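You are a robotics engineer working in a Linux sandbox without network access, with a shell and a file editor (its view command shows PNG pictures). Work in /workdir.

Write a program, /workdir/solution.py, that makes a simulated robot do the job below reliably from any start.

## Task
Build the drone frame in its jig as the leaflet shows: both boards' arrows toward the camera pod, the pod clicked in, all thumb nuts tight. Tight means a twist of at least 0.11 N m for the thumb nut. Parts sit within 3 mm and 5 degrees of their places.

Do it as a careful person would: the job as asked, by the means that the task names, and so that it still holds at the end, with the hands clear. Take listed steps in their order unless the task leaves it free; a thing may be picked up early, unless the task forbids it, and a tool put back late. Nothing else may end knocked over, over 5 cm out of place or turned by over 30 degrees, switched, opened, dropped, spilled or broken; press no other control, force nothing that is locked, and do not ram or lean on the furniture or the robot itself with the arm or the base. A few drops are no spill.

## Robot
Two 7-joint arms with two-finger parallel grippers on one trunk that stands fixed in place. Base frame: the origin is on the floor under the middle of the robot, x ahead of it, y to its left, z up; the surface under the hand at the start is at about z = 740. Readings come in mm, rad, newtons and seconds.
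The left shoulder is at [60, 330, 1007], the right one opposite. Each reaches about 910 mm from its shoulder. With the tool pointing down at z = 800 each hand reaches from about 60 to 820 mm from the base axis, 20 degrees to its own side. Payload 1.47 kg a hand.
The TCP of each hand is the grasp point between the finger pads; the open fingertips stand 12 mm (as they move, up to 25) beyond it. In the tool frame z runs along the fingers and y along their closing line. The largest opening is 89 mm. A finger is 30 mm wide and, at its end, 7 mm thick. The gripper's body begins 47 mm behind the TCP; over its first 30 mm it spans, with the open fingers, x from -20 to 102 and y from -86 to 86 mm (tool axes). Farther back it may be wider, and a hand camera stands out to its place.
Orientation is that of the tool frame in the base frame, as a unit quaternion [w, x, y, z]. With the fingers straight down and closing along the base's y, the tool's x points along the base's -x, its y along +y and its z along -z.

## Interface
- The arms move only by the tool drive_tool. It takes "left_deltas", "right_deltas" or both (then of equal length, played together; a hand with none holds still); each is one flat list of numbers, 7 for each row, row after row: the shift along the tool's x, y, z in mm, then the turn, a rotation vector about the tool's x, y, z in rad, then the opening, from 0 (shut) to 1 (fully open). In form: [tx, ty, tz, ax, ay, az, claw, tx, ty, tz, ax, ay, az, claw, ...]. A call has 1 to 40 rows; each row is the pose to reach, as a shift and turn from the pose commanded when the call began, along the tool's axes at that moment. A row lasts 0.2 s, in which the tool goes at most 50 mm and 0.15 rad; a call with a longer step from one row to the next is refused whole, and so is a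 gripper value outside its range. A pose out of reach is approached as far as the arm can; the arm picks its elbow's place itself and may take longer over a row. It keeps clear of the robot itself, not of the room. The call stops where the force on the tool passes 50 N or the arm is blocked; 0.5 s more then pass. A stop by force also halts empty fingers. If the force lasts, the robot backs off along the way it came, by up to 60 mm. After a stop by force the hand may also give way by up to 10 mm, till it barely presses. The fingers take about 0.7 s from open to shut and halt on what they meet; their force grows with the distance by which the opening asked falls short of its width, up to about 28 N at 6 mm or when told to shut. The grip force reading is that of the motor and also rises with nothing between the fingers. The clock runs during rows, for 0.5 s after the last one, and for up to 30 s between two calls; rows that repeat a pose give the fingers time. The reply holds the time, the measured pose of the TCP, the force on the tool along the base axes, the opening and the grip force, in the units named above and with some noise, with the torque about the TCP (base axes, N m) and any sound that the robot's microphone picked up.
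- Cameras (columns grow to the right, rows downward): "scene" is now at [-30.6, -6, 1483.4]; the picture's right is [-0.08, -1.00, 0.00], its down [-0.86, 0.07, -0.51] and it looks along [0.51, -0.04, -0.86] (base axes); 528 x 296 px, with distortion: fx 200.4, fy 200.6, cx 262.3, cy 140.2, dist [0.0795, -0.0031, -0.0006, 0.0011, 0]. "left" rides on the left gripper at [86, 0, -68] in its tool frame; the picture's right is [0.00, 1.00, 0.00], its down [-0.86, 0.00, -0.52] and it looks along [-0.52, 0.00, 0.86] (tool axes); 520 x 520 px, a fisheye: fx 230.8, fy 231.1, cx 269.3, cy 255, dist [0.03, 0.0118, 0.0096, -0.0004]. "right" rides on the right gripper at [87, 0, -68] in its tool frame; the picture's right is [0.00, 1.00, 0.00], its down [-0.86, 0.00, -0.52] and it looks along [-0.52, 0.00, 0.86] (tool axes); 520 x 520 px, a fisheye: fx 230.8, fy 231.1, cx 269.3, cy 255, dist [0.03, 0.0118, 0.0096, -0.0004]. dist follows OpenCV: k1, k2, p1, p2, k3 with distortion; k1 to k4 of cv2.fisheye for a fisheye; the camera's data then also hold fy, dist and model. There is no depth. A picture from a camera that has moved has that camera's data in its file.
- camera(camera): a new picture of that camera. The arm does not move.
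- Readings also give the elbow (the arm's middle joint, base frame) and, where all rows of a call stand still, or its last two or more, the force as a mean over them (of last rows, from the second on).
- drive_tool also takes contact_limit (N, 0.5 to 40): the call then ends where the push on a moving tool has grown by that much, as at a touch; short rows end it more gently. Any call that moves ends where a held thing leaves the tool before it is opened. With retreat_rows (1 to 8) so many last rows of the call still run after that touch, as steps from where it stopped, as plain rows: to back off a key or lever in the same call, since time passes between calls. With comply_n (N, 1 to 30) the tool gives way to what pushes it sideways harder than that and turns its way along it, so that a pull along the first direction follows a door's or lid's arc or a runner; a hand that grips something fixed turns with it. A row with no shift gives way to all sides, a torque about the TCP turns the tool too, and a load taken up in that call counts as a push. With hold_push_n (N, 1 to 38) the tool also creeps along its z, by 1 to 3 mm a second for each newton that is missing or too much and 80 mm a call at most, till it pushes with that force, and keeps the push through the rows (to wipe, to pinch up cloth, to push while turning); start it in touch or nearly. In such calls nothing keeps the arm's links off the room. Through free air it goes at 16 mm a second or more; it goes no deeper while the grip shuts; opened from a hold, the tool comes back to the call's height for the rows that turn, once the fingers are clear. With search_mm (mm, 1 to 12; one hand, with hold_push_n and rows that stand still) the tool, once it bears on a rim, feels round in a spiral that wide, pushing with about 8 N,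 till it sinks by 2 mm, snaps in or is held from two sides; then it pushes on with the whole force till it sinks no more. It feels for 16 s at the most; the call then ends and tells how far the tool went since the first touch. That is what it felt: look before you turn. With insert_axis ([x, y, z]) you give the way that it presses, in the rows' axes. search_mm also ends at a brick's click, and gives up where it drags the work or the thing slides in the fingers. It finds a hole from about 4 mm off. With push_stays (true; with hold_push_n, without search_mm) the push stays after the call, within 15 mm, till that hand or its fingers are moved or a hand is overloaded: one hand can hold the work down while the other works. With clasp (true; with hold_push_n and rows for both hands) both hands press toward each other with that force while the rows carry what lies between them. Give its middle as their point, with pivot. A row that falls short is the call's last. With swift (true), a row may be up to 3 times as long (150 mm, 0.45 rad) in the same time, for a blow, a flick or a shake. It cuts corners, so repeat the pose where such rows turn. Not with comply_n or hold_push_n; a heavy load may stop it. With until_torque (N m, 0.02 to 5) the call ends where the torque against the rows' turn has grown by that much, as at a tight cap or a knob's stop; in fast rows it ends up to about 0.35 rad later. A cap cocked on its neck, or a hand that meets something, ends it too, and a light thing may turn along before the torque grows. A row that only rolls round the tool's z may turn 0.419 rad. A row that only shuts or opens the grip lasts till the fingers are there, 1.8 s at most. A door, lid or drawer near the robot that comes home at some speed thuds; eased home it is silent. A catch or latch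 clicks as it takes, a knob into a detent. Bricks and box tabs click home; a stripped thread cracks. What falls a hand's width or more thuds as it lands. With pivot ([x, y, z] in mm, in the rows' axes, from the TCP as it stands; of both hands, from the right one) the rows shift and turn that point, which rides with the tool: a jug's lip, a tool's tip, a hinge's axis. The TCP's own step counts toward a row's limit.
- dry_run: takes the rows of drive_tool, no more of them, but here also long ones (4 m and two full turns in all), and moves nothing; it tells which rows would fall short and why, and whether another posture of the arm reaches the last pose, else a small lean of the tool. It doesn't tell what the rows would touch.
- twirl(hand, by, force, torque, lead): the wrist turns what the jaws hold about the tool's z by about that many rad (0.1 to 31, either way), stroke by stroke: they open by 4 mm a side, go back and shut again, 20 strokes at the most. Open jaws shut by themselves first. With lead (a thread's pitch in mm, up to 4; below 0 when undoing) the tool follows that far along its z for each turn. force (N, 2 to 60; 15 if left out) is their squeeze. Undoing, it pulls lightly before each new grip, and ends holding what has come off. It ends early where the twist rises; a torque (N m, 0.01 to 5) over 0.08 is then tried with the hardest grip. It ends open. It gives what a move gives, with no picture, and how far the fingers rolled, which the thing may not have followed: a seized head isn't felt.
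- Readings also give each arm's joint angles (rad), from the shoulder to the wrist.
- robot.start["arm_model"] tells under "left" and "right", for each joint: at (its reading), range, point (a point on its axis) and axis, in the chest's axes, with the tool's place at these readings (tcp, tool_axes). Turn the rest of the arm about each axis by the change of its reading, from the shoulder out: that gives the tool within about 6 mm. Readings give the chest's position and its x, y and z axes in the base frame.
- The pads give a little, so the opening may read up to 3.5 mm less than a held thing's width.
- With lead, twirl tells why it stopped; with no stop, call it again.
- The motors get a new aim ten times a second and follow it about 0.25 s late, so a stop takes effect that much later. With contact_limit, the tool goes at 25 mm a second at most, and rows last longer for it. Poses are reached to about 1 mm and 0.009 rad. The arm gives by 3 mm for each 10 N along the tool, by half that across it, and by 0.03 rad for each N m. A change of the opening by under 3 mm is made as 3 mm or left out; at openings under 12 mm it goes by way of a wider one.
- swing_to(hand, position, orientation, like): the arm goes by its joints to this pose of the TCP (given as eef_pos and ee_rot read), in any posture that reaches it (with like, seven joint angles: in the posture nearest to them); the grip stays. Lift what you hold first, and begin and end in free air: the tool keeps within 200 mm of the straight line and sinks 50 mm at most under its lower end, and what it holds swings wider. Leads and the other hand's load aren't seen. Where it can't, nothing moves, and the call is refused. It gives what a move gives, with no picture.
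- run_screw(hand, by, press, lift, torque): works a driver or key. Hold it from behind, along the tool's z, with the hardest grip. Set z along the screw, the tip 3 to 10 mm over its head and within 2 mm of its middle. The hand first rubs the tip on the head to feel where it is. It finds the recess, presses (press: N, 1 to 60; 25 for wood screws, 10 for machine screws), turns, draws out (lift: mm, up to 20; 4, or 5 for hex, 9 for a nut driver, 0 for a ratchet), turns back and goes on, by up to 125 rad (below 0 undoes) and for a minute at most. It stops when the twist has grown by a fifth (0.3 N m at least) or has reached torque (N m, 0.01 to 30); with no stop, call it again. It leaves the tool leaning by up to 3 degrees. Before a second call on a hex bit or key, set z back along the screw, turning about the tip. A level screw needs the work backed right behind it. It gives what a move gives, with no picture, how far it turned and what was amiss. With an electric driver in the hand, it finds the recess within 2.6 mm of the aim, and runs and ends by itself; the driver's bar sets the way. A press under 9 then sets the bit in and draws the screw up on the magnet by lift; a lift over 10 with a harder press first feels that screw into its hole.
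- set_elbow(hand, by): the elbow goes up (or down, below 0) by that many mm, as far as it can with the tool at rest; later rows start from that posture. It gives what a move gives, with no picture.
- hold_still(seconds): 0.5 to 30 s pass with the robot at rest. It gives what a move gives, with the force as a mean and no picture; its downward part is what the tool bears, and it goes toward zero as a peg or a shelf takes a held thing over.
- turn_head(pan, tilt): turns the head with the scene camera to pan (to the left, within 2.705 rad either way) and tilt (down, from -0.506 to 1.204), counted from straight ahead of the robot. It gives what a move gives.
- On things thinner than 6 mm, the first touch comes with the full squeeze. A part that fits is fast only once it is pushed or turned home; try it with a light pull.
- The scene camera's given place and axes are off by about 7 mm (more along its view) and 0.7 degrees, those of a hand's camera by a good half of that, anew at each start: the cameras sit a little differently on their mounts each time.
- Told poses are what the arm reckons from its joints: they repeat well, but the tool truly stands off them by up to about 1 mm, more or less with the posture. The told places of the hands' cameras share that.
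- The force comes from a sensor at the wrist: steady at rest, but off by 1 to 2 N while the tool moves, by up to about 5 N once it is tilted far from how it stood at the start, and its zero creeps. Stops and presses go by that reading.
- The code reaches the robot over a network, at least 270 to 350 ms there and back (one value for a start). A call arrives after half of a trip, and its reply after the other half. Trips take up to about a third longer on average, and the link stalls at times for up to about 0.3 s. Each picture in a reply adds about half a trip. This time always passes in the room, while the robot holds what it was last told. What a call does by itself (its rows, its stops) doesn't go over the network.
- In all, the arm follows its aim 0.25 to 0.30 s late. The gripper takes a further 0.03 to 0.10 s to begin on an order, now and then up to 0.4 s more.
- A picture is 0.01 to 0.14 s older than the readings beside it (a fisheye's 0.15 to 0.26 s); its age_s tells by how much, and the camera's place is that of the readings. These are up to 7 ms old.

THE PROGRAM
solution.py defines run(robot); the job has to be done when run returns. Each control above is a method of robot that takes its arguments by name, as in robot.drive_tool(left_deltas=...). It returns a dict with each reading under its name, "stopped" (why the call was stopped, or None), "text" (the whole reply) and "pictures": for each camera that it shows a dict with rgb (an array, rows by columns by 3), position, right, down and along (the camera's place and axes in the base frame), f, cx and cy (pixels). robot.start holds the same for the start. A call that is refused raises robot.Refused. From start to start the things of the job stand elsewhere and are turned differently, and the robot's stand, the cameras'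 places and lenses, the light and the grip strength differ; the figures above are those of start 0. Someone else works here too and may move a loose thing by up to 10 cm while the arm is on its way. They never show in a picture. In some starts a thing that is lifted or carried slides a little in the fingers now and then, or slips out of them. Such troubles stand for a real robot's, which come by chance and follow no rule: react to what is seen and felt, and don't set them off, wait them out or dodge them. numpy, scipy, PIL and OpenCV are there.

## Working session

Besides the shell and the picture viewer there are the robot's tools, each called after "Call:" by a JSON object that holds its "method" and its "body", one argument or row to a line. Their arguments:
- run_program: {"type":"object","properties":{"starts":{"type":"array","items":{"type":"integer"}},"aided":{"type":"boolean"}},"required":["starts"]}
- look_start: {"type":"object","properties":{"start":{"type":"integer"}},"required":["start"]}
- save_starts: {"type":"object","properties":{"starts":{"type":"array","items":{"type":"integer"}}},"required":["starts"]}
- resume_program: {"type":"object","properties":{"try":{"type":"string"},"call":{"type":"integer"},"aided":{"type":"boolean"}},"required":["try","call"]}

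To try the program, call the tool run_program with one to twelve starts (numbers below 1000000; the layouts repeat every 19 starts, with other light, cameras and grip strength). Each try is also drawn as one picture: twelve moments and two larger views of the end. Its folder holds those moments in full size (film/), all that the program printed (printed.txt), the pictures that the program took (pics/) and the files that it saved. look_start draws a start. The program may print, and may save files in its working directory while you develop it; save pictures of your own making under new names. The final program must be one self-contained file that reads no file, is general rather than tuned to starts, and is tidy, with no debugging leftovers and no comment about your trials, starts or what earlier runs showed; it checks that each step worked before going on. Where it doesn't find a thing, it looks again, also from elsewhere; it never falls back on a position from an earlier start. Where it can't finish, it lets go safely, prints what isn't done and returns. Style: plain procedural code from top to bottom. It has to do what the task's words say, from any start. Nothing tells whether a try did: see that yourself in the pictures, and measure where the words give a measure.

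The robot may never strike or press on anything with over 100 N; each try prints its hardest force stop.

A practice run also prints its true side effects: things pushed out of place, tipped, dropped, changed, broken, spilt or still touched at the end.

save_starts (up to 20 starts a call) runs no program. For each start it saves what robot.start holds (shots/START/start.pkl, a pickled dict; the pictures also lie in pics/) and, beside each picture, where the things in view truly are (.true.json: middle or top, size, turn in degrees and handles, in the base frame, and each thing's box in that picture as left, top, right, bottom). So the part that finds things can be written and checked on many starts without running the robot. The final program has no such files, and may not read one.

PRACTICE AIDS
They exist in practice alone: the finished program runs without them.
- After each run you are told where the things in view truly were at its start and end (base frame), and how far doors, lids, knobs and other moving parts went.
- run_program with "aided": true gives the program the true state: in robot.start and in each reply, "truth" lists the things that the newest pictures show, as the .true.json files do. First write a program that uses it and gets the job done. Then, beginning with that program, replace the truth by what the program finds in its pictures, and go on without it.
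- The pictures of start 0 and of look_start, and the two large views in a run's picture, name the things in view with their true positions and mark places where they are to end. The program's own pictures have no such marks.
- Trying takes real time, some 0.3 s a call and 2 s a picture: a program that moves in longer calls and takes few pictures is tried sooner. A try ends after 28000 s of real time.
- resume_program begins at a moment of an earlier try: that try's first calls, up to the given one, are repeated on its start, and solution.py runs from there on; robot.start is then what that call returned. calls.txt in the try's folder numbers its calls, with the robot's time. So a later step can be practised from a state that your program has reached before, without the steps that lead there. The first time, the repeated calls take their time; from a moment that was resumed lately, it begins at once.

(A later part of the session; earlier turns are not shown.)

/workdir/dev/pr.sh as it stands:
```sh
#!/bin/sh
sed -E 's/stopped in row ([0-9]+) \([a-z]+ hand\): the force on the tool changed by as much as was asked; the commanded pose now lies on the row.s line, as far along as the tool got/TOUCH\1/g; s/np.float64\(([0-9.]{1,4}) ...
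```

```bash
cd /workdir; ls; ls dev runs; sh dev/pr.sh runs/007_start0 | tail -150
```

```text
dev
pics
runs
shots
solution.py
start0
tmp
tools_montage.py
tools_truth.py
dev:
base0.py
cal0.py
cal_left0.npy
cal_right0.npy
exp.py
exp_common.py
geo.py
lib.py
log.py
m0.py
mkexp.sh
pr.sh
s1_head.py
s2_shapes.py
s3_vision.py
s4_motion.py
t1.py
t2.py
view.py
viz.py

runs:
002_start1
003_start0
004_start0
005_start0
006_start0
007_start0
[7 8s] motor arm (398.0 197.8 752.8 | 0.1 t0.3) (0.92, 487)
[9 12s] down pos [-0.54 -0.54  0.31] F [0.0, -0.3, 0.1] M [0.04, -0.01, 0.0] w 25.7 g 0.1 |  | []
[10 13s] shut pos [-0.44 -0.34 -0.49] F [-0.2, -0.2, 0.2] M [0.03, 0.01, 0.01] w 13.6 g 27.7 |  | []
[13 16s] in hand [ 0.43 -0.33  0.12  0.15  0.47  1.36] (0.86, 123)
[17 22s] over [-0.11  0.1   0.11  0.1   1.62 -2.26] (0.76, 123)
[17 22s] over pos [-0.2  -0.52 53.11] F [0.2, -0.2, -0.5] M [0.04, 0.04, 0.0] w 13.6 g 28.1 |  | []
[18 27s] in pos [-0.4  -0.32  0.01] F [0.2, 0.0, -0.4] M [0.01, 0.02, 0.01] w 13.6 g 27.9 |  | []
[19 28s] open pos [-0.3  -0.42  0.51] F [0.3, 0.1, 0.0] M [-0.01, 0.03, 0.0] w 23.9 g 0.0 |  | []
[22 32s] seated [-1.74 -0.92 -0.04 -0.03  0.42 -2.79] (0.78, 244)
[28 41s] motor arm (398.0 313.6 752.8 | 0.1 t0.2) (0.90, 487)
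[30 46s] down pos [-0.06 -0.38 -0.1 ] F [0.0, -0.2, 0.1] M [0.03, 0.01, 0.0] w 25.7 g 0.1 |  | []
[31 47s] shut pos [-0.16 -0.28 -0.1 ] F [0.0, 0.1, 0.2] M [0.01, -0.02, 0.01] w 13.6 g 28.1 |  | []
[34 51s] in hand [ 0.44 -0.69  0.09  0.15  1.83  6.85] (0.86, 124)
[38 56s] over [-0.02 -0.    0.16  0.06 -3.23  1.24] (0.73, 123)
[38 56s] over pos [ 0.07 -0.39 52.89] F [0.2, -0.2, -0.5] M [0.02, 0.02, 0.0] w 13.6 g 28.0 |  | []
[39 61s] in pos [ 0.07 -0.49  0.09] F [0.2, -0.2, -0.3] M [0.03, 0.03, 0.0] w 13.6 g 27.9 |  | []
[40 62s] open pos [ 0.07 -0.39  0.19] F [0.2, -0.3, 0.3] M [0.04, 0.03, 0.0] w 23.9 g 0.1 |  | []
[43 65s] seated [-1.95 -0.71  0.06 -0.03 -0.74 -0.58] (0.75, 244)
[49 73s] motor arm (398.0 371.7 752.6 | 0.1 t0.1) (0.91, 487)
[51 76s] down pos [-0.51 -0.45  0.28] F [0.3, 0.0, -0.1] M [0.0, 0.04, 0.01] w 26.0 g 0.0 |  | []
[52 78s] shut pos [-0.61 -0.45  0.28] F [0.3, -0.4, 0.0] M [0.06, 0.05, 0.02] w 13.6 g 27.8 |  | []
[55 81s] in hand [ 0.6  -0.44  0.21  0.26 -0.93  2.02] (0.83, 123)
[60 92s] over [ 0.11  0.05  0.08  0.1   2.33 -0.79] (0.86, 123)
[60 92s] over pos [-0.19  0.05 53.13] F [0.2, -0.1, -0.5] M [0.02, 0.02, 0.0] w 13.6 g 28.2 |  | []
[61 96s] in pos [ 0.31 -0.25  0.53] F [0.1, -0.1, -0.6] M [0.02, 0.01, 0.01] w 13.6 g 27.9 |  | []
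[62 97s] open pos [ 0.41 -0.15  0.63] F [0.1, 0.0, -0.1] M [0.01, 0.01, 0.01] w 23.9 g 0.1 |  | []
[65 101s] seated [-0.8  -0.03  0.01  0.02 -0.17  1.22] (0.76, 244)
[71 109s] motor arm (567.8 295.6 739.7 | -72.7 t0.3) (0.93, 487)
[73 112s] down pos [ 0.1  -0.29 -0.38] F [0.2, -0.2, 0.1] M [0.02, 0.01, 0.01] w 26.0 g 0.0 |  | []
[74 114s] shut pos [ 0.1  -0.29 -0.18] F [0.4, -0.1, 0.3] M [0.01, 0.0, 0.01] w 13.6 g 27.9 |  | []
[77 117s] in hand [-0.13 -0.17 -0.04  0.15  5.08  4.28] (0.83, 125)
[81 125s] over [ 0.07 -0.09  0.1   0.11  0.95  2.27] (0.86, 125)
[81 125s] over pos [ 0.01 -0.04 53.2 ] F [0.2, -0.1, -0.4] M [0.02, 0.03, 0.01] w 13.6 g 28.1 |  | []
[82 129s] in pos [ 0.21 -0.44  0.3 ] F [0.1, -0.2, -0.4] M [0.03, 0.01, 0.0] w 13.6 g 27.7 |  | []
[83 131s] open pos [ 0.31 -0.44  0.4 ] F [0.2, 0.0, -0.1] M [0.01, 0.02, 0.01] w 23.9 g 0.1 |  | []
[86 134s] seated [-1.27  0.16  0.    0.07  0.06  1.17] (0.69, 244)
[92 141s] middle plate (317.9 215.1 753.5 | 90.2 t0.1) (0.93, 488)
[94 145s] down pos [ 0.48 -0.31  0.84] F [0.2, 0.1, -0.2] M [-0.01, 0.01, 0.0] w 66.0 g 0.1 |  | []
[95 146s] shut pos [ 0.38 -0.41  0.94] F [0.1, -0.1, 0.3] M [0.01, 0.01, 0.0] w 56.1 g 27.7 |  | []
[98 150s] in hand [  0.06  -0.09   0.22   0.25   2.99 -10.27] (0.91, 184)
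[102 155s] over [-0.06 -0.    0.11  0.19  0.29 -0.03] (0.85, 183)
[102 155s] over pos [ 0.31 -0.36 48.22] F [0.1, -0.2, -0.5] M [0.02, 0.02, 0.0] w 56.1 g 27.5 |  | []
[103 157s] in pos [ 0.51 -0.56 42.22] F [-0.2, -0.2, -0.1] M [0.03, -0.05, 0.01] w 56.1 g 27.3 | TOUCH4 | []
[104 159s] open pos [-0.09 -0.46 42.22] F [0.0, -0.1, -0.2] M [0.02, 0.0, -0.01] w 64.5 g 0.2 |  | []
[107 162s] seated [ 0.1   0.17 -0.13  0.22  1.63 -1.03] (0.78, 244)
[114 173s] speed controller (318.4 -210.3 753.3 | 89.9 t0.2) (0.96, 410)
[116 176s] down pos [ 0.13 -0.08 -0.17] F [-0.2, 0.1, 0.2] M [0.01, -0.03, 0.01] w 53.9 g 0.2 |  | []
[117 178s] shut pos [0.13 0.12 0.03] F [-0.3, -0.1, 0.6] M [0.03, -0.04, 0.0] w 41.2 g 28.1 |  | []
[120 181s] in hand [-0.27  0.92  0.02 -0.2  -0.4   5.08] (0.09, 71)
[124 187s] over [ 0.   -1.02  0.01  0.11  0.44  0.67] (0.06, 73)
[124 187s] over pos [ 0.24  0.01 25.83] F [-0.1, -0.2, 0.2] M [0.05, 0.0, 0.01] w 0.0 g 20.0 |  | []
[125 190s] in pos [-0.06 -0.19  0.33] F [-0.2, -0.1, 0.3] M [0.02, -0.03, 0.0] w 0.0 g 20.3 |  | []
[126 192s] open pos [ 0.64 -0.29 -0.37] F [-0.2, -0.4, -1.7] M [0.06, 0.0, 0.01] w 47.7 g 0.2 |  | []
[129 195s] seated [  0.06  -0.7    0.    -0.02  -0.03 -35.36] (0.13, 205)
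[135 202s] flight controller (317.8 -293.3 752.9 | 88.8 t0.1) (0.11, 358)
[137 206s] down pos [ 6.02 -0.41 16.97] F [0.4, -1.2, 4.4] M [0.08, 0.09, 0.0] w 54.9 g 0.0 | TOUCH3 | []
[138 212s] shut pos [ 7.02 -0.31 19.77] F [-0.6, -1.0, 10.5] M [0.17, 0.01, 0.03] w 0.0 g 11.3 |  | []
[141 215s] in hand [ 0.14 -0.12 -0.01 -0.21  0.38 -3.86] (0.10, 110)
[145 221s] over [ 1.01  0.08 -0.09 -0.38 -0.65 -6.68] (0.06, 116)
[145 221s] over pos [-0.22  0.2  17.78] F [-0.1, 0.0, 0.1] M [0.02, -0.01, 0.01] w 0.0 g 0.1 |  | []
[146 224s] in pos [-0.22  0.7   0.08] F [-0.2, 0.0, 0.0] M [0.02, -0.03, 0.01] w 0.0 g 0.0 |  | []
[147 225s] open pos [-0.32  0.7   0.28] F [0.0, 0.0, 0.1] M [0.01, -0.01, 0.01] w 48.0 g 0.1 |  | []
[150 228s] seated [0. 0. 0. 0. 0. 0.] (0.0, 179)
[156 235s] camera pod (385.8 -218.6 745.5 | -64.4 t0.0) (0.16, 273)
[158 239s] down pos [ 5.25  2.08 14.24] F [-0.8, -0.6, 2.4] M [0.04, -0.06, 0.0] w 49.9 g 0.3 | TOUCH3 | []
[159 241s] shut pos [ 7.85  2.98 17.44] F [0.6, 0.6, 8.6] M [0.07, -0.16, 0.02] w 35.6 g 28.1 |  | []
[162 244s] in hand [-0.58 -0.08 -0.06  0.11 -1.72 -0.53] (0.01, 118)
real 352 s
Traceback (most recent call last):
  File "solution.py", line 667, in run
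    _run(_Logged(robot))
    ~~~~^^^^^^^^^^^^^^^^
  File "solution.py", line 611, in run
    place1(h, 'camera pod', held, J @ frame((78, 0, 0)), -270, 12, 46, stop=-1, push=True)
    ~~~~~~^^^^^^^^^^^^^^^^^^^^^^^^^^^^^^^^^^^^^^^^^^^^^^^^^^^^^^^^^^^^^^^^^^^^^^^^^^^^^^^^
  File "solution.py", line 579, in place1
    fly(h, [goal[0, 3], goal[1, 3], 865], y, step=35)
    ~~~^^^^^^^^^^^^^^^^^^^^^^^^^^^^^^^^^^^^^^^^^^^^^^
  File "solution.py", line 555, in fly
    drive(h, path[i:i + 20], opening)
    ~~~~~^^^^^^^^^^^^^^^^^^^^^^^^^^^^
  File "solution.py", line 467, in drive
    reply = call("drive_tool", **{hand + "_deltas": rows_for(start, path, arm["opening"])}, **options)
  File "solution.py", line 438, in call
    STATE["reading"] = getattr(STATE["robot"], name)(**arguments)
                       ~~~~~~~~~~~~~~~~~~~~~~~~~~~~~^^^^^^^^^^^^^
  File "solution.py", line 641, in f
    r = getattr(self._r, name)(**kw)
Refused: row 1 steps farther than a row can; nothing moved
```

```bash
cd /workdir; cat dev/s1_head.py dev/s2_shapes.py dev/s3_vision.py
```

```text
"""Builds the drone frame in its jig, in the order of the leaflet.

Lengths are mm, angles rad, poses 4 x 4 matrices in the base frame. A part's own frame has its
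origin on its underside, z up; the jig's has its origin in the middle of the bottom plate's top
face, with x toward the pod.
"""
import cv2
import numpy as np
from scipy import ndimage
from scipy.optimize import least_squares
from scipy.spatial.transform import Rotation

HANDS = ("left", "right")
SIDE = {"left": 1.0, "right": -1.0}
DEG = np.pi / 180

STATE = {}


# ---------------------------------------------------------------- poses

def frame(place=(0, 0, 0), yaw=0.0):
    pose = np.eye(4)
    pose[:2, :2] = [[np.cos(yaw), -np.sin(yaw)], [np.sin(yaw), np.cos(yaw)]]
    pose[:3, 3] = place
    return pose


def twist(step):
    """The pose made by a shift and a rotation vector, given as six numbers."""
    pose = frame(step[:3])
    pose[:3, :3] = Rotation.from_rotvec(np.array(step[3:6], float)).as_matrix()
    return pose


def untwist(pose):
    return np.r_[pose[:3, 3], Rotation.from_matrix(pose[:3, :3]).as_rotvec()]


def inverse(pose):
    back = np.eye(4)
    back[:3, :3] = pose[:3, :3].T
    back[:3, 3] = -pose[:3, :3].T @ pose[:3, 3]
    return back


def carry(pose, points):
    return np.asarray(points, float) @ pose[:3, :3].T + pose[:3, 3]


def shifted(pose, shift):
    return frame(shift) @ pose


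def yaw_of(pose):
    return np.arctan2(pose[1, 0], pose[0, 0])


def tilt_of(pose):
    return np.arccos(min(1.0, abs(pose[2, 2])))


def wrap(angle):
    return (angle + np.pi) % (2 * np.pi) - np.pi


def unit(vectors):
    vectors = np.asarray(vectors, float)
    return vectors / (np.linalg.norm(vectors, axis=-1, keepdims=True) + 1e-12)


def apart(a, b):
    """The level distance between two places."""
    return np.hypot(a[0] - b[0], a[1] - b[1])


FLIP = np.diag([-1.0, 1.0, -1.0, 1.0])


def tool_at(place, yaw, pitch=0.0):
    """The tool pointing down with its camera looking toward yaw; pitch leans the fingers that way."""
    return frame(place, yaw) @ twist([0, 0, 0, 0, -pitch, 0]) @ FLIP


# ---------------------------------------------------------------- shapes of the kit

# What an edge is told by: weights of red, green and blue that give more inside than outside.
TONES = {
    "any": (0.33, 0.33, 0.33), "dark": (-0.33, -0.33, -0.33), "light": (0.33, 0.33, 0.33),
    "blue": (-1.0, 0.0, 1.0), "orange": (1.0, -0.3, -0.7), "purple": (0.4, -1.0, 0.6),
    "yellow": (0.5, 0.5, -1.0), "red": (1.0, -0.6, -0.4), "green": (-0.5, 1.0, -0.5),
}
OUTER, INNER = 47.0, 21.57      # how far the long and the short bolts stand from the middle
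DIAGONALS = np.pi / 4 + np.arange(4) * np.pi / 2


def polar(radius, angle):
    return np.stack([radius * np.cos(angle), radius * np.sin(angle)], -1)


def circle(radius, centre=(0, 0), count=32):
    return polar(radius, np.arange(count) * 2 * np.pi / count) + centre


def box(x0, x1, y0, y1):
    return np.array([[x0, y0], [x1, y0], [x1, y1], [x0, y1]], float)


def mirrored(half):
    """The closed outline whose half at y > 0 is given from front to rear."""
    half = np.array(half, float)
    return np.vstack([half, half[::-1] * [1, -1]])


def at_height(points, z):
    return np.c_[points, np.full(len(points), float(z))]


def turned(points, angle):
    return carry(frame(yaw=angle), at_height(points, 0))[:, :2]


def rim(outline, z, tone, depth=0.0, step=2.0, margin=0.0):
    """Points along a level outline (anticlockwise) that tops a wall of this depth."""
    ends = np.roll(outline, -1, 0)
    lengths = np.linalg.norm(ends - outline, axis=1)
    total = np.r_[0, np.cumsum(lengths)]
    count = max(10, int(total[-1] / step))
    along = (np.arange(count) + 0.5) * total[-1] / count
    side = np.searchsorted(total, along) - 1
    keep = (along - total[side] >= margin) & (total[side + 1] - along >= margin)
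    along, side = along[keep], side[keep]
    way = unit(ends - outline)[side]
    points = outline[side] + way * (along - total[side])[:, None]
    return {"point": at_height(points, z), "way": at_height(way, 0), "depth": depth, "tone": tone}


def drum(radius, z0, z1, centre=(0, 0)):
    return np.vstack([at_height(circle(radius, centre), z) for z in (z0, z1)])


def lobe(angle, start, end):
    """The outline of the ear of a plate round a long bolt, between two points on its flanks."""
    arc = polar(9.0, np.linspace(-np.pi / 2, np.pi / 2, 13)) + [OUTER, 0]
    return turned(np.vstack([[start, -9], arc, [end, 9]]), angle)


def corner(x, y, radius, start):
    return polar(radius, start + np.linspace(0, np.pi / 2, 5)) + [x, y]


def jig_shape():
    pads = [rim(turned(box(120, 150, -15, 15), a), 0, "blue", step=3, margin=2) for a in DIAGONALS]
    return {"rims": pads, "solids": []}


def bottom_shape():
    half = np.vstack([corner(103, 16, 5, 0), lobe(DIAGONALS[0], 38.7, 26.4), lobe(DIAGONALS[1], 26.4, 38.7),
                      corner(-75, 16, 5, np.pi / 2)])
    outline = rim(mirrored(half), 0, "any", depth=3.0)
    free = (outline["point"][:, 0] > -53) & (outline["point"][:, 0] < 57)
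    outline.update(point=outline["point"][free], way=outline["way"][free])
    return {"rims": [outline], "solids": []}


def arm_shape():
    """The origin lies at the inner hole, x runs out to the motor."""
    outline = rim(mirrored([(104, 6.4), (50, 6.6), (35, 7.5), (-4, 7.5), (-10.8, 0.01)]), 6, "any", depth=6.0, step=1.5)
    free = outline["point"][:, 0] < 98
    outline.update(point=outline["point"][free], way=outline["way"][free])
    holes = [rim(circle(1.75), 6, "any", step=1), rim(circle(2.25, (OUTER - INNER, 0)), 6, "any", step=1)]
    return {"rims": [outline] + holes, "solids": [(drum(14.3, 13, 22.5, (113.43, 0)), "red")]}


def middle_shape():
    outline = np.vstack([lobe(a, 26.4, 26.4) for a in DIAGONALS])
    holes = [rim(circle(2.25, polar(OUTER, a)), 3, "any", step=1) for a in DIAGONALS]
    return {"rims": [rim(outline, 3, "any", depth=3.0)] + holes, "solids": []}


def top_shape():
    half = np.vstack([lobe(DIAGONALS[0], 33.4, 26.4), lobe(DIAGONALS[1], 26.4, 38.7), corner(-74, 15, 6, np.pi / 2)])
    holes = [rim(circle(2.25, polar(OUTER, a)), 3, "any", step=1) for a in DIAGONALS]
    return {"rims": [rim(mirrored(half), 3, "any", depth=3.0)] + holes, "solids": []}


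def board_shape(ring_tone, arrow, chip, chip_tone, z):
    rims = [rim(mirrored(arrow), z, "light", step=1.2, margin=0.8), rim(box(-chip, chip, -chip, chip), z, chip_tone, margin=1)]
    rims += [rim(circle(1.85, polar(INNER, a)), 8, "dark", step=0.9) for a in DIAGONALS]
    return {"rims": rims, "solids": [(drum(3.6, 5, 8, polar(INNER, a)), ring_tone) for a in DIAGONALS]}


def pod_shape():
    half = np.array([(-28.5, 17, 1), (-28.5, 17.3, 4), (0, 17.3, 1), (20, 16.5, 1), (25.5, 13.5, 1), (28.3, 7, 1),
                     (20, 16.5, 7), (25, 13, 7), (27.5, 7, 7), (-25, 14, 22), (-17, 11.5, 31), (7, 11.5, 41),
                     (13.5, 15.5, 31.5), (14.5, 12, 33), (0, 16, 31)], float)
    return {"rims": [], "solids": [(np.vstack([half, half * [1, -1, 1]]), "orange")]}


SHAPES = {
    "jig": jig_shape(),
    "bottom plate": bottom_shape(),
    "motor arm": arm_shape(),
    "middle plate": middle_shape(),
    "speed controller": board_shape("blue", [(9.4, 0.01), (0, 7.4), (0, 2.8), (-9, 2.8)], 11.5, "red", 7.5),
    "flight controller": board_shape("yellow", [(7, 0.01), (0, 5.7), (0, 2.1), (-6.8, 2.1)], 7.5, "dark", 6.5),
    "camera pod": pod_shape(),
    "spacer": {"rims": [rim(circle(2.3), 28, "dark", step=1)],
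               "solids": [(drum(4.85, 0, 28), "purple"), (drum(5.25, 8, 20), "purple")]},
    "top plate": top_shape(),
    "thumb nut": {"rims": [rim(circle(2.0), 10.5, "dark", step=1)], "solids": [(drum(7.75, 1.5, 10.5), "yellow")]},
}


# ---------------------------------------------------------------- pictures

MOUNT = np.eye(4)               # a hand's camera in its tool frame, as it is told
MOUNT[:3, :3] = [[0, -0.8563, -0.5165], [1, 0, 0], [0, -0.5165, 0.8563]]
MOUNT[:3, :3] = Rotation.from_matrix(MOUNT[:3, :3]).as_matrix()
MOUNT[:3, 3] = [86.55, 0, -68.0]


def tip_depth(width):
    """How far the fingertips stand beyond the TCP at this opening."""
    return np.interp(width, [0, 14, 27, 40, 54, 70, 89], [24.4, 24.9, 24.9, 24.0, 22.0, 18.3, 12.0])


def make_view(picture, hand, place, width):
    """A picture with its colours balanced on the white body of the gripper, and its camera."""
    rgb = np.asarray(picture["rgb"], np.float32)
    rows, columns = rgb.shape[:2]
    white = np.median(rgb[int(0.88 * rows):int(0.95 * rows), int(0.4 * columns):int(0.6 * columns)], (0, 1)) + 1
    rgb = rgb * (white.mean() / white)
    level = np.percentile(rgb[int(0.15 * rows):int(0.6 * rows):4, int(0.2 * columns):int(0.8 * columns):4], 70)
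    tool = frame(place)
    axes = Rotation.from_matrix(np.array([picture["right"], picture["down"], picture["along"]]).T).as_matrix()
    tool[:3, :3] = axes @ MOUNT[:3, :3].T
    return {"rgb": (rgb * (180 / max(level, 20))).astype(np.float32), "hand": hand, "width": width,
            "tool": tool, "eye": tool @ STATE[hand]["mount"],
            "f": np.array([picture["f"], picture.get("fy", picture["f"])]),
            "centre": np.array([picture["cx"], picture["cy"]]), "dist": np.array(picture["dist"], float)}


def lens(view, seen):
    """Pixels of points given in the camera's own axes."""
    off_axis = np.hypot(seen[..., 0], seen[..., 1]) + 1e-9
    angle = np.arctan2(off_axis, seen[..., 2])
    bent = angle * np.polyval(np.r_[view["dist"][::-1], 1], angle * angle)
    return seen[..., :2] * (bent / off_axis)[..., None] * view["f"] + view["centre"]


def project(view, points):
    return lens(view, carry(inverse(view["eye"]), points))


def rays(view, pixels):
    flat = (np.asarray(pixels, float) - view["centre"]) / view["f"]
    bent = np.linalg.norm(flat, axis=-1) + 1e-9
    angle = bent
    for _ in range(10):
        angle = bent / np.polyval(np.r_[view["dist"][::-1], 1], angle * angle)
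    seen = np.concatenate([flat * (np.sin(angle) / bent)[..., None], np.cos(angle)[..., None]], -1)
    return seen @ view["eye"][:3, :3].T


def on_level(view, pixels, z):
    way, origin = rays(view, pixels), view["eye"][:3, 3]
    return origin + way * ((z - origin[2]) / np.minimum(way[..., 2], -1e-3))[..., None]


def sample(image, pixels):
    pixels = np.asarray(pixels, np.float32)
    return cv2.remap(image, pixels[..., 0], pixels[..., 1], cv2.INTER_CUBIC)


def gripper_boxes(width):
    tip, half = tip_depth(width), width / 2
    boxes = [((-25, -110, -200), (46, 110, -44))]
    for sign in (1, -1):
        for x, y0, y1, z0, z1 in ((16, -0.3, 8.5, -44, tip - 1), (16, 0, 13, -44, tip - 17), (20, 2, 42, -60, tip - 38)):
            ys = sorted((sign * (half + y0), sign * (half + y1)))
            boxes.append(((-x, ys[0], z0), (x, ys[1], z1)))
    return np.array(boxes, float)


def in_sight(view, points, backdrop=False):
    """Which points are in the picture and not behind the gripper; with backdrop, nor in front of it."""
    to_tool = inverse(view["tool"])
    origin = carry(to_tool, view["eye"][:3, 3])
    way = carry(to_tool, points) - origin
    way = np.where(np.abs(way) < 1e-6, 1e-6, way)
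    seen = np.linalg.norm(project(view, points) - np.array(view["rgb"].shape[1::-1]) / 2, axis=-1) < 0.485 * len(view["rgb"])
    for low, high in gripper_boxes(view["width"]):
        first, second = (low - origin) / way, (high - origin) / way
        enter, leave = np.minimum(first, second).max(-1), np.maximum(first, second).min(-1)
        seen &= ~((enter < leave) & (leave > 0) & ((enter < 1.01) | backdrop))
    return seen


def top_view(view, centre, size, scale):
    """The picture laid out on a level square round centre: its colours, and the place of each pixel."""
    steps = (np.arange(int(size / scale)) - (int(size / scale) - 1) / 2) * scale
    places = np.stack(np.broadcast_arrays(centre[0] + steps[None], centre[1] + steps[:, None], centre[2]), -1)
    return sample(view["rgb"], project(view, places)), places


# ---------------------------------------------------------------- fitting a shape to edges

def inside(hull, points):
    """How far 2D points lie within a convex anticlockwise outline."""
    way = unit(np.roll(hull, -1, 0) - hull)
    offset = points[:, None] - hull
    return (way[:, 0] * offset[..., 1] - way[:, 1] * offset[..., 0]).min(1)


def shape_edges(shape, eye):
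    """The edges of a shape as seen from eye, in its own frame: points, directions, outward normals, tones."""
    pieces, hulls = [], []
    for line in shape["rims"]:
        point, out = line["point"].copy(), np.cross(line["way"], [0, 0, 1.0])
        point[np.sum(out * (eye - point), 1) > 0, 2] -= line["depth"]
        if eye[2] > line["point"][0, 2]:
            pieces.append((point, line["way"], out, line["tone"], None))
    for number, (corners, tone) in enumerate(shape["solids"]):
        middle = corners.mean(0)
        ahead = unit(middle - eye)
        across = unit(np.cross(ahead, [0.31, 0.57, 0.76]))
        axes = np.array([across, np.cross(ahead, across), ahead])
        seen = (corners - eye) @ axes.T
        flat = seen[:, :2] / seen[:, 2:] * np.linalg.norm(middle - eye)
        order = cv2.convexHull(flat.astype(np.float32), returnPoints=False)[:, 0]
        hulls.append((axes, np.linalg.norm(middle - eye), flat[order], middle))
        start, end = corners[order], corners[np.roll(order, -1)]
        total = np.r_[0, np.cumsum(np.linalg.norm(flat[np.roll(order, -1)] - flat[order], axis=1))]
        along = np.arange(0.5, total[-1], 1.3)
        side = np.searchsorted(total, along) - 1
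        way = (end - start)[side]
        point = start[side] + way * ((along - total[side]) / np.diff(total)[side])[:, None]
        out = unit(np.cross(way, point - eye))
        pieces.append((point, unit(way), out * np.sign(np.sum(out * (point - middle), 1))[:, None], tone, number))
    result = []
    for point, way, out, tone, own in pieces:
        keep = np.ones(len(point), bool)
        for number, (axes, distance, hull, middle) in enumerate(hulls):
            seen = (point - eye) @ axes.T
            if number != own and (own is not None or tone == "any"):
                keep &= inside(hull, seen[:, :2] / np.maximum(seen[:, 2:], 1) * distance) < -0.3
        result.append((point[keep], way[keep], out[keep], np.full(keep.sum(), tone, "U8")))
    return [np.concatenate(column) for column in zip(*result)]


def find_edges(view, shape, pose, reach):
    """For the visible edge points of a shape at pose: where the picture has that edge, within reach pixels."""
    point, way, out, tone = shape_edges(shape, carry(inverse(pose), view["eye"][:3, 3]))
    keep = in_sight(view, carry(pose, point), tone == "any") & in_sight(view, carry(pose, point + 1.5 * out), tone == "any")
    point, way, out, tone = point[keep], way[keep], out[keep], tone[keep]
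    pixel = project(view, carry(pose, point))
    tangent = unit(project(view, carry(pose, point + 0.1 * way)) - pixel)
    normal = tangent[:, ::-1] * [1, -1]
    normal *= np.sign(np.sum(normal * (project(view, carry(pose, point + 0.1 * out)) - pixel), 1))[:, None]
    if not len(point):
        return {"point": point, "pixel": pixel, "normal": normal, "found": np.zeros(0, bool), "tone": tone, "strength": np.zeros(0)}
    steps = np.arange(-reach - 2.5, reach + 2.6, 0.5)
    line = pixel[:, None] + steps[:, None] * normal[:, None]
    colours = sum(sample(view["rgb"], line + side * tangent[:, None]) for side in (-0.8, 0, 0.8)) / 3
    profile = np.einsum("nsc,nc->ns", colours, np.array([TONES[t] for t in tone]))
    fall = -ndimage.gaussian_filter1d(profile, 1.4, axis=1, order=1, mode="nearest")[:, 4:-4] * 5
    steps = steps[4:-4]
    fall = np.where((tone == "any")[:, None], np.abs(fall), fall)
    peak = (fall[:, 1:-1] >= fall[:, :-2]) & (fall[:, 1:-1] > fall[:, 2:])
    merit = np.sqrt(np.maximum(fall[:, 1:-1], 0)) * peak / (1 + (steps[1:-1] / (1.2 * reach)) ** 2)
    rows, best = np.arange(len(point)), merit.argmax(1) + 1
    before, top, after = fall[rows, best - 1], fall[rows, best], fall[rows, best + 1]
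    offset = steps[best] + np.clip(0.25 * (before - after) / np.minimum(before - 2 * top + after, -1e-6), -0.5, 0.5)
    return {"point": point, "pixel": pixel + offset[:, None] * normal, "normal": normal, "tone": tone,
            "found": (merit.max(1) > 0) & (top > 9), "strength": top}


def misfit(view, edges, pose):
    """How many pixels each edge point of a shape at pose lies off the edge found for it."""
    return np.sum((project(view, carry(pose, edges["point"])) - edges["pixel"]) * edges["normal"], 1)


def weighted_misfit(view, edges, pose):
    return misfit(view, edges, pose) * edges["found"] * np.clip(edges["strength"] / 30, 0.3, 1)


def robust_solve(residuals, start, spread, scale):
    """The numbers that make the residuals small, outliers aside, and stay near zero by their spread."""
    values, spread = np.array(start, float), np.array(spread, float)
    free = np.flatnonzero(spread > 0)
    for _ in range(4):
        now = residuals(values)
        slopes = np.stack([(residuals(values + 1e-4 * np.eye(len(values))[i]) - now) / 1e-4 for i in free], 1)
        weight = 1 / (1 + (now / scale) ** 2) ** 2 / (scale + 0.3) ** 2
        normal = slopes.T @ (slopes * weight[:, None]) + np.diag(spread[free] ** -2)
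        values[free] -= np.linalg.solve(normal, slopes.T @ (weight * now) + values[free] / spread[free] ** 2)
    return values


def agreement(views, shape, pose):
    """The share of the shape's visible edge points that lie on an edge in the pictures, and their number."""
    hits = []
    for view in views:
        edges = find_edges(view, shape, pose, 2.0)
        hits.append(edges["found"] & (np.abs(misfit(view, edges, pose)) < 0.9))
    hits = np.concatenate(hits)
    return hits.sum() / max(len(hits), 1), len(hits)


def fit(views, shape, guess, spread, reaches=(6, 4, 2.5, 1.5)):
    """The pose near guess at which the shape lies on the pictures' edges; spread is the doubt along its six axes."""
    step = np.zeros(6)
    for reach in reaches:
        edges = [find_edges(view, shape, guess @ twist(step), reach) for view in views]

        def residuals(values):
            pose = guess @ twist(values)
            return np.concatenate([weighted_misfit(view, found, pose) for view, found in zip(views, edges)])

        step = robust_solve(residuals, step, spread, 0.5 * reach)
    return guess @ twist(step)
```

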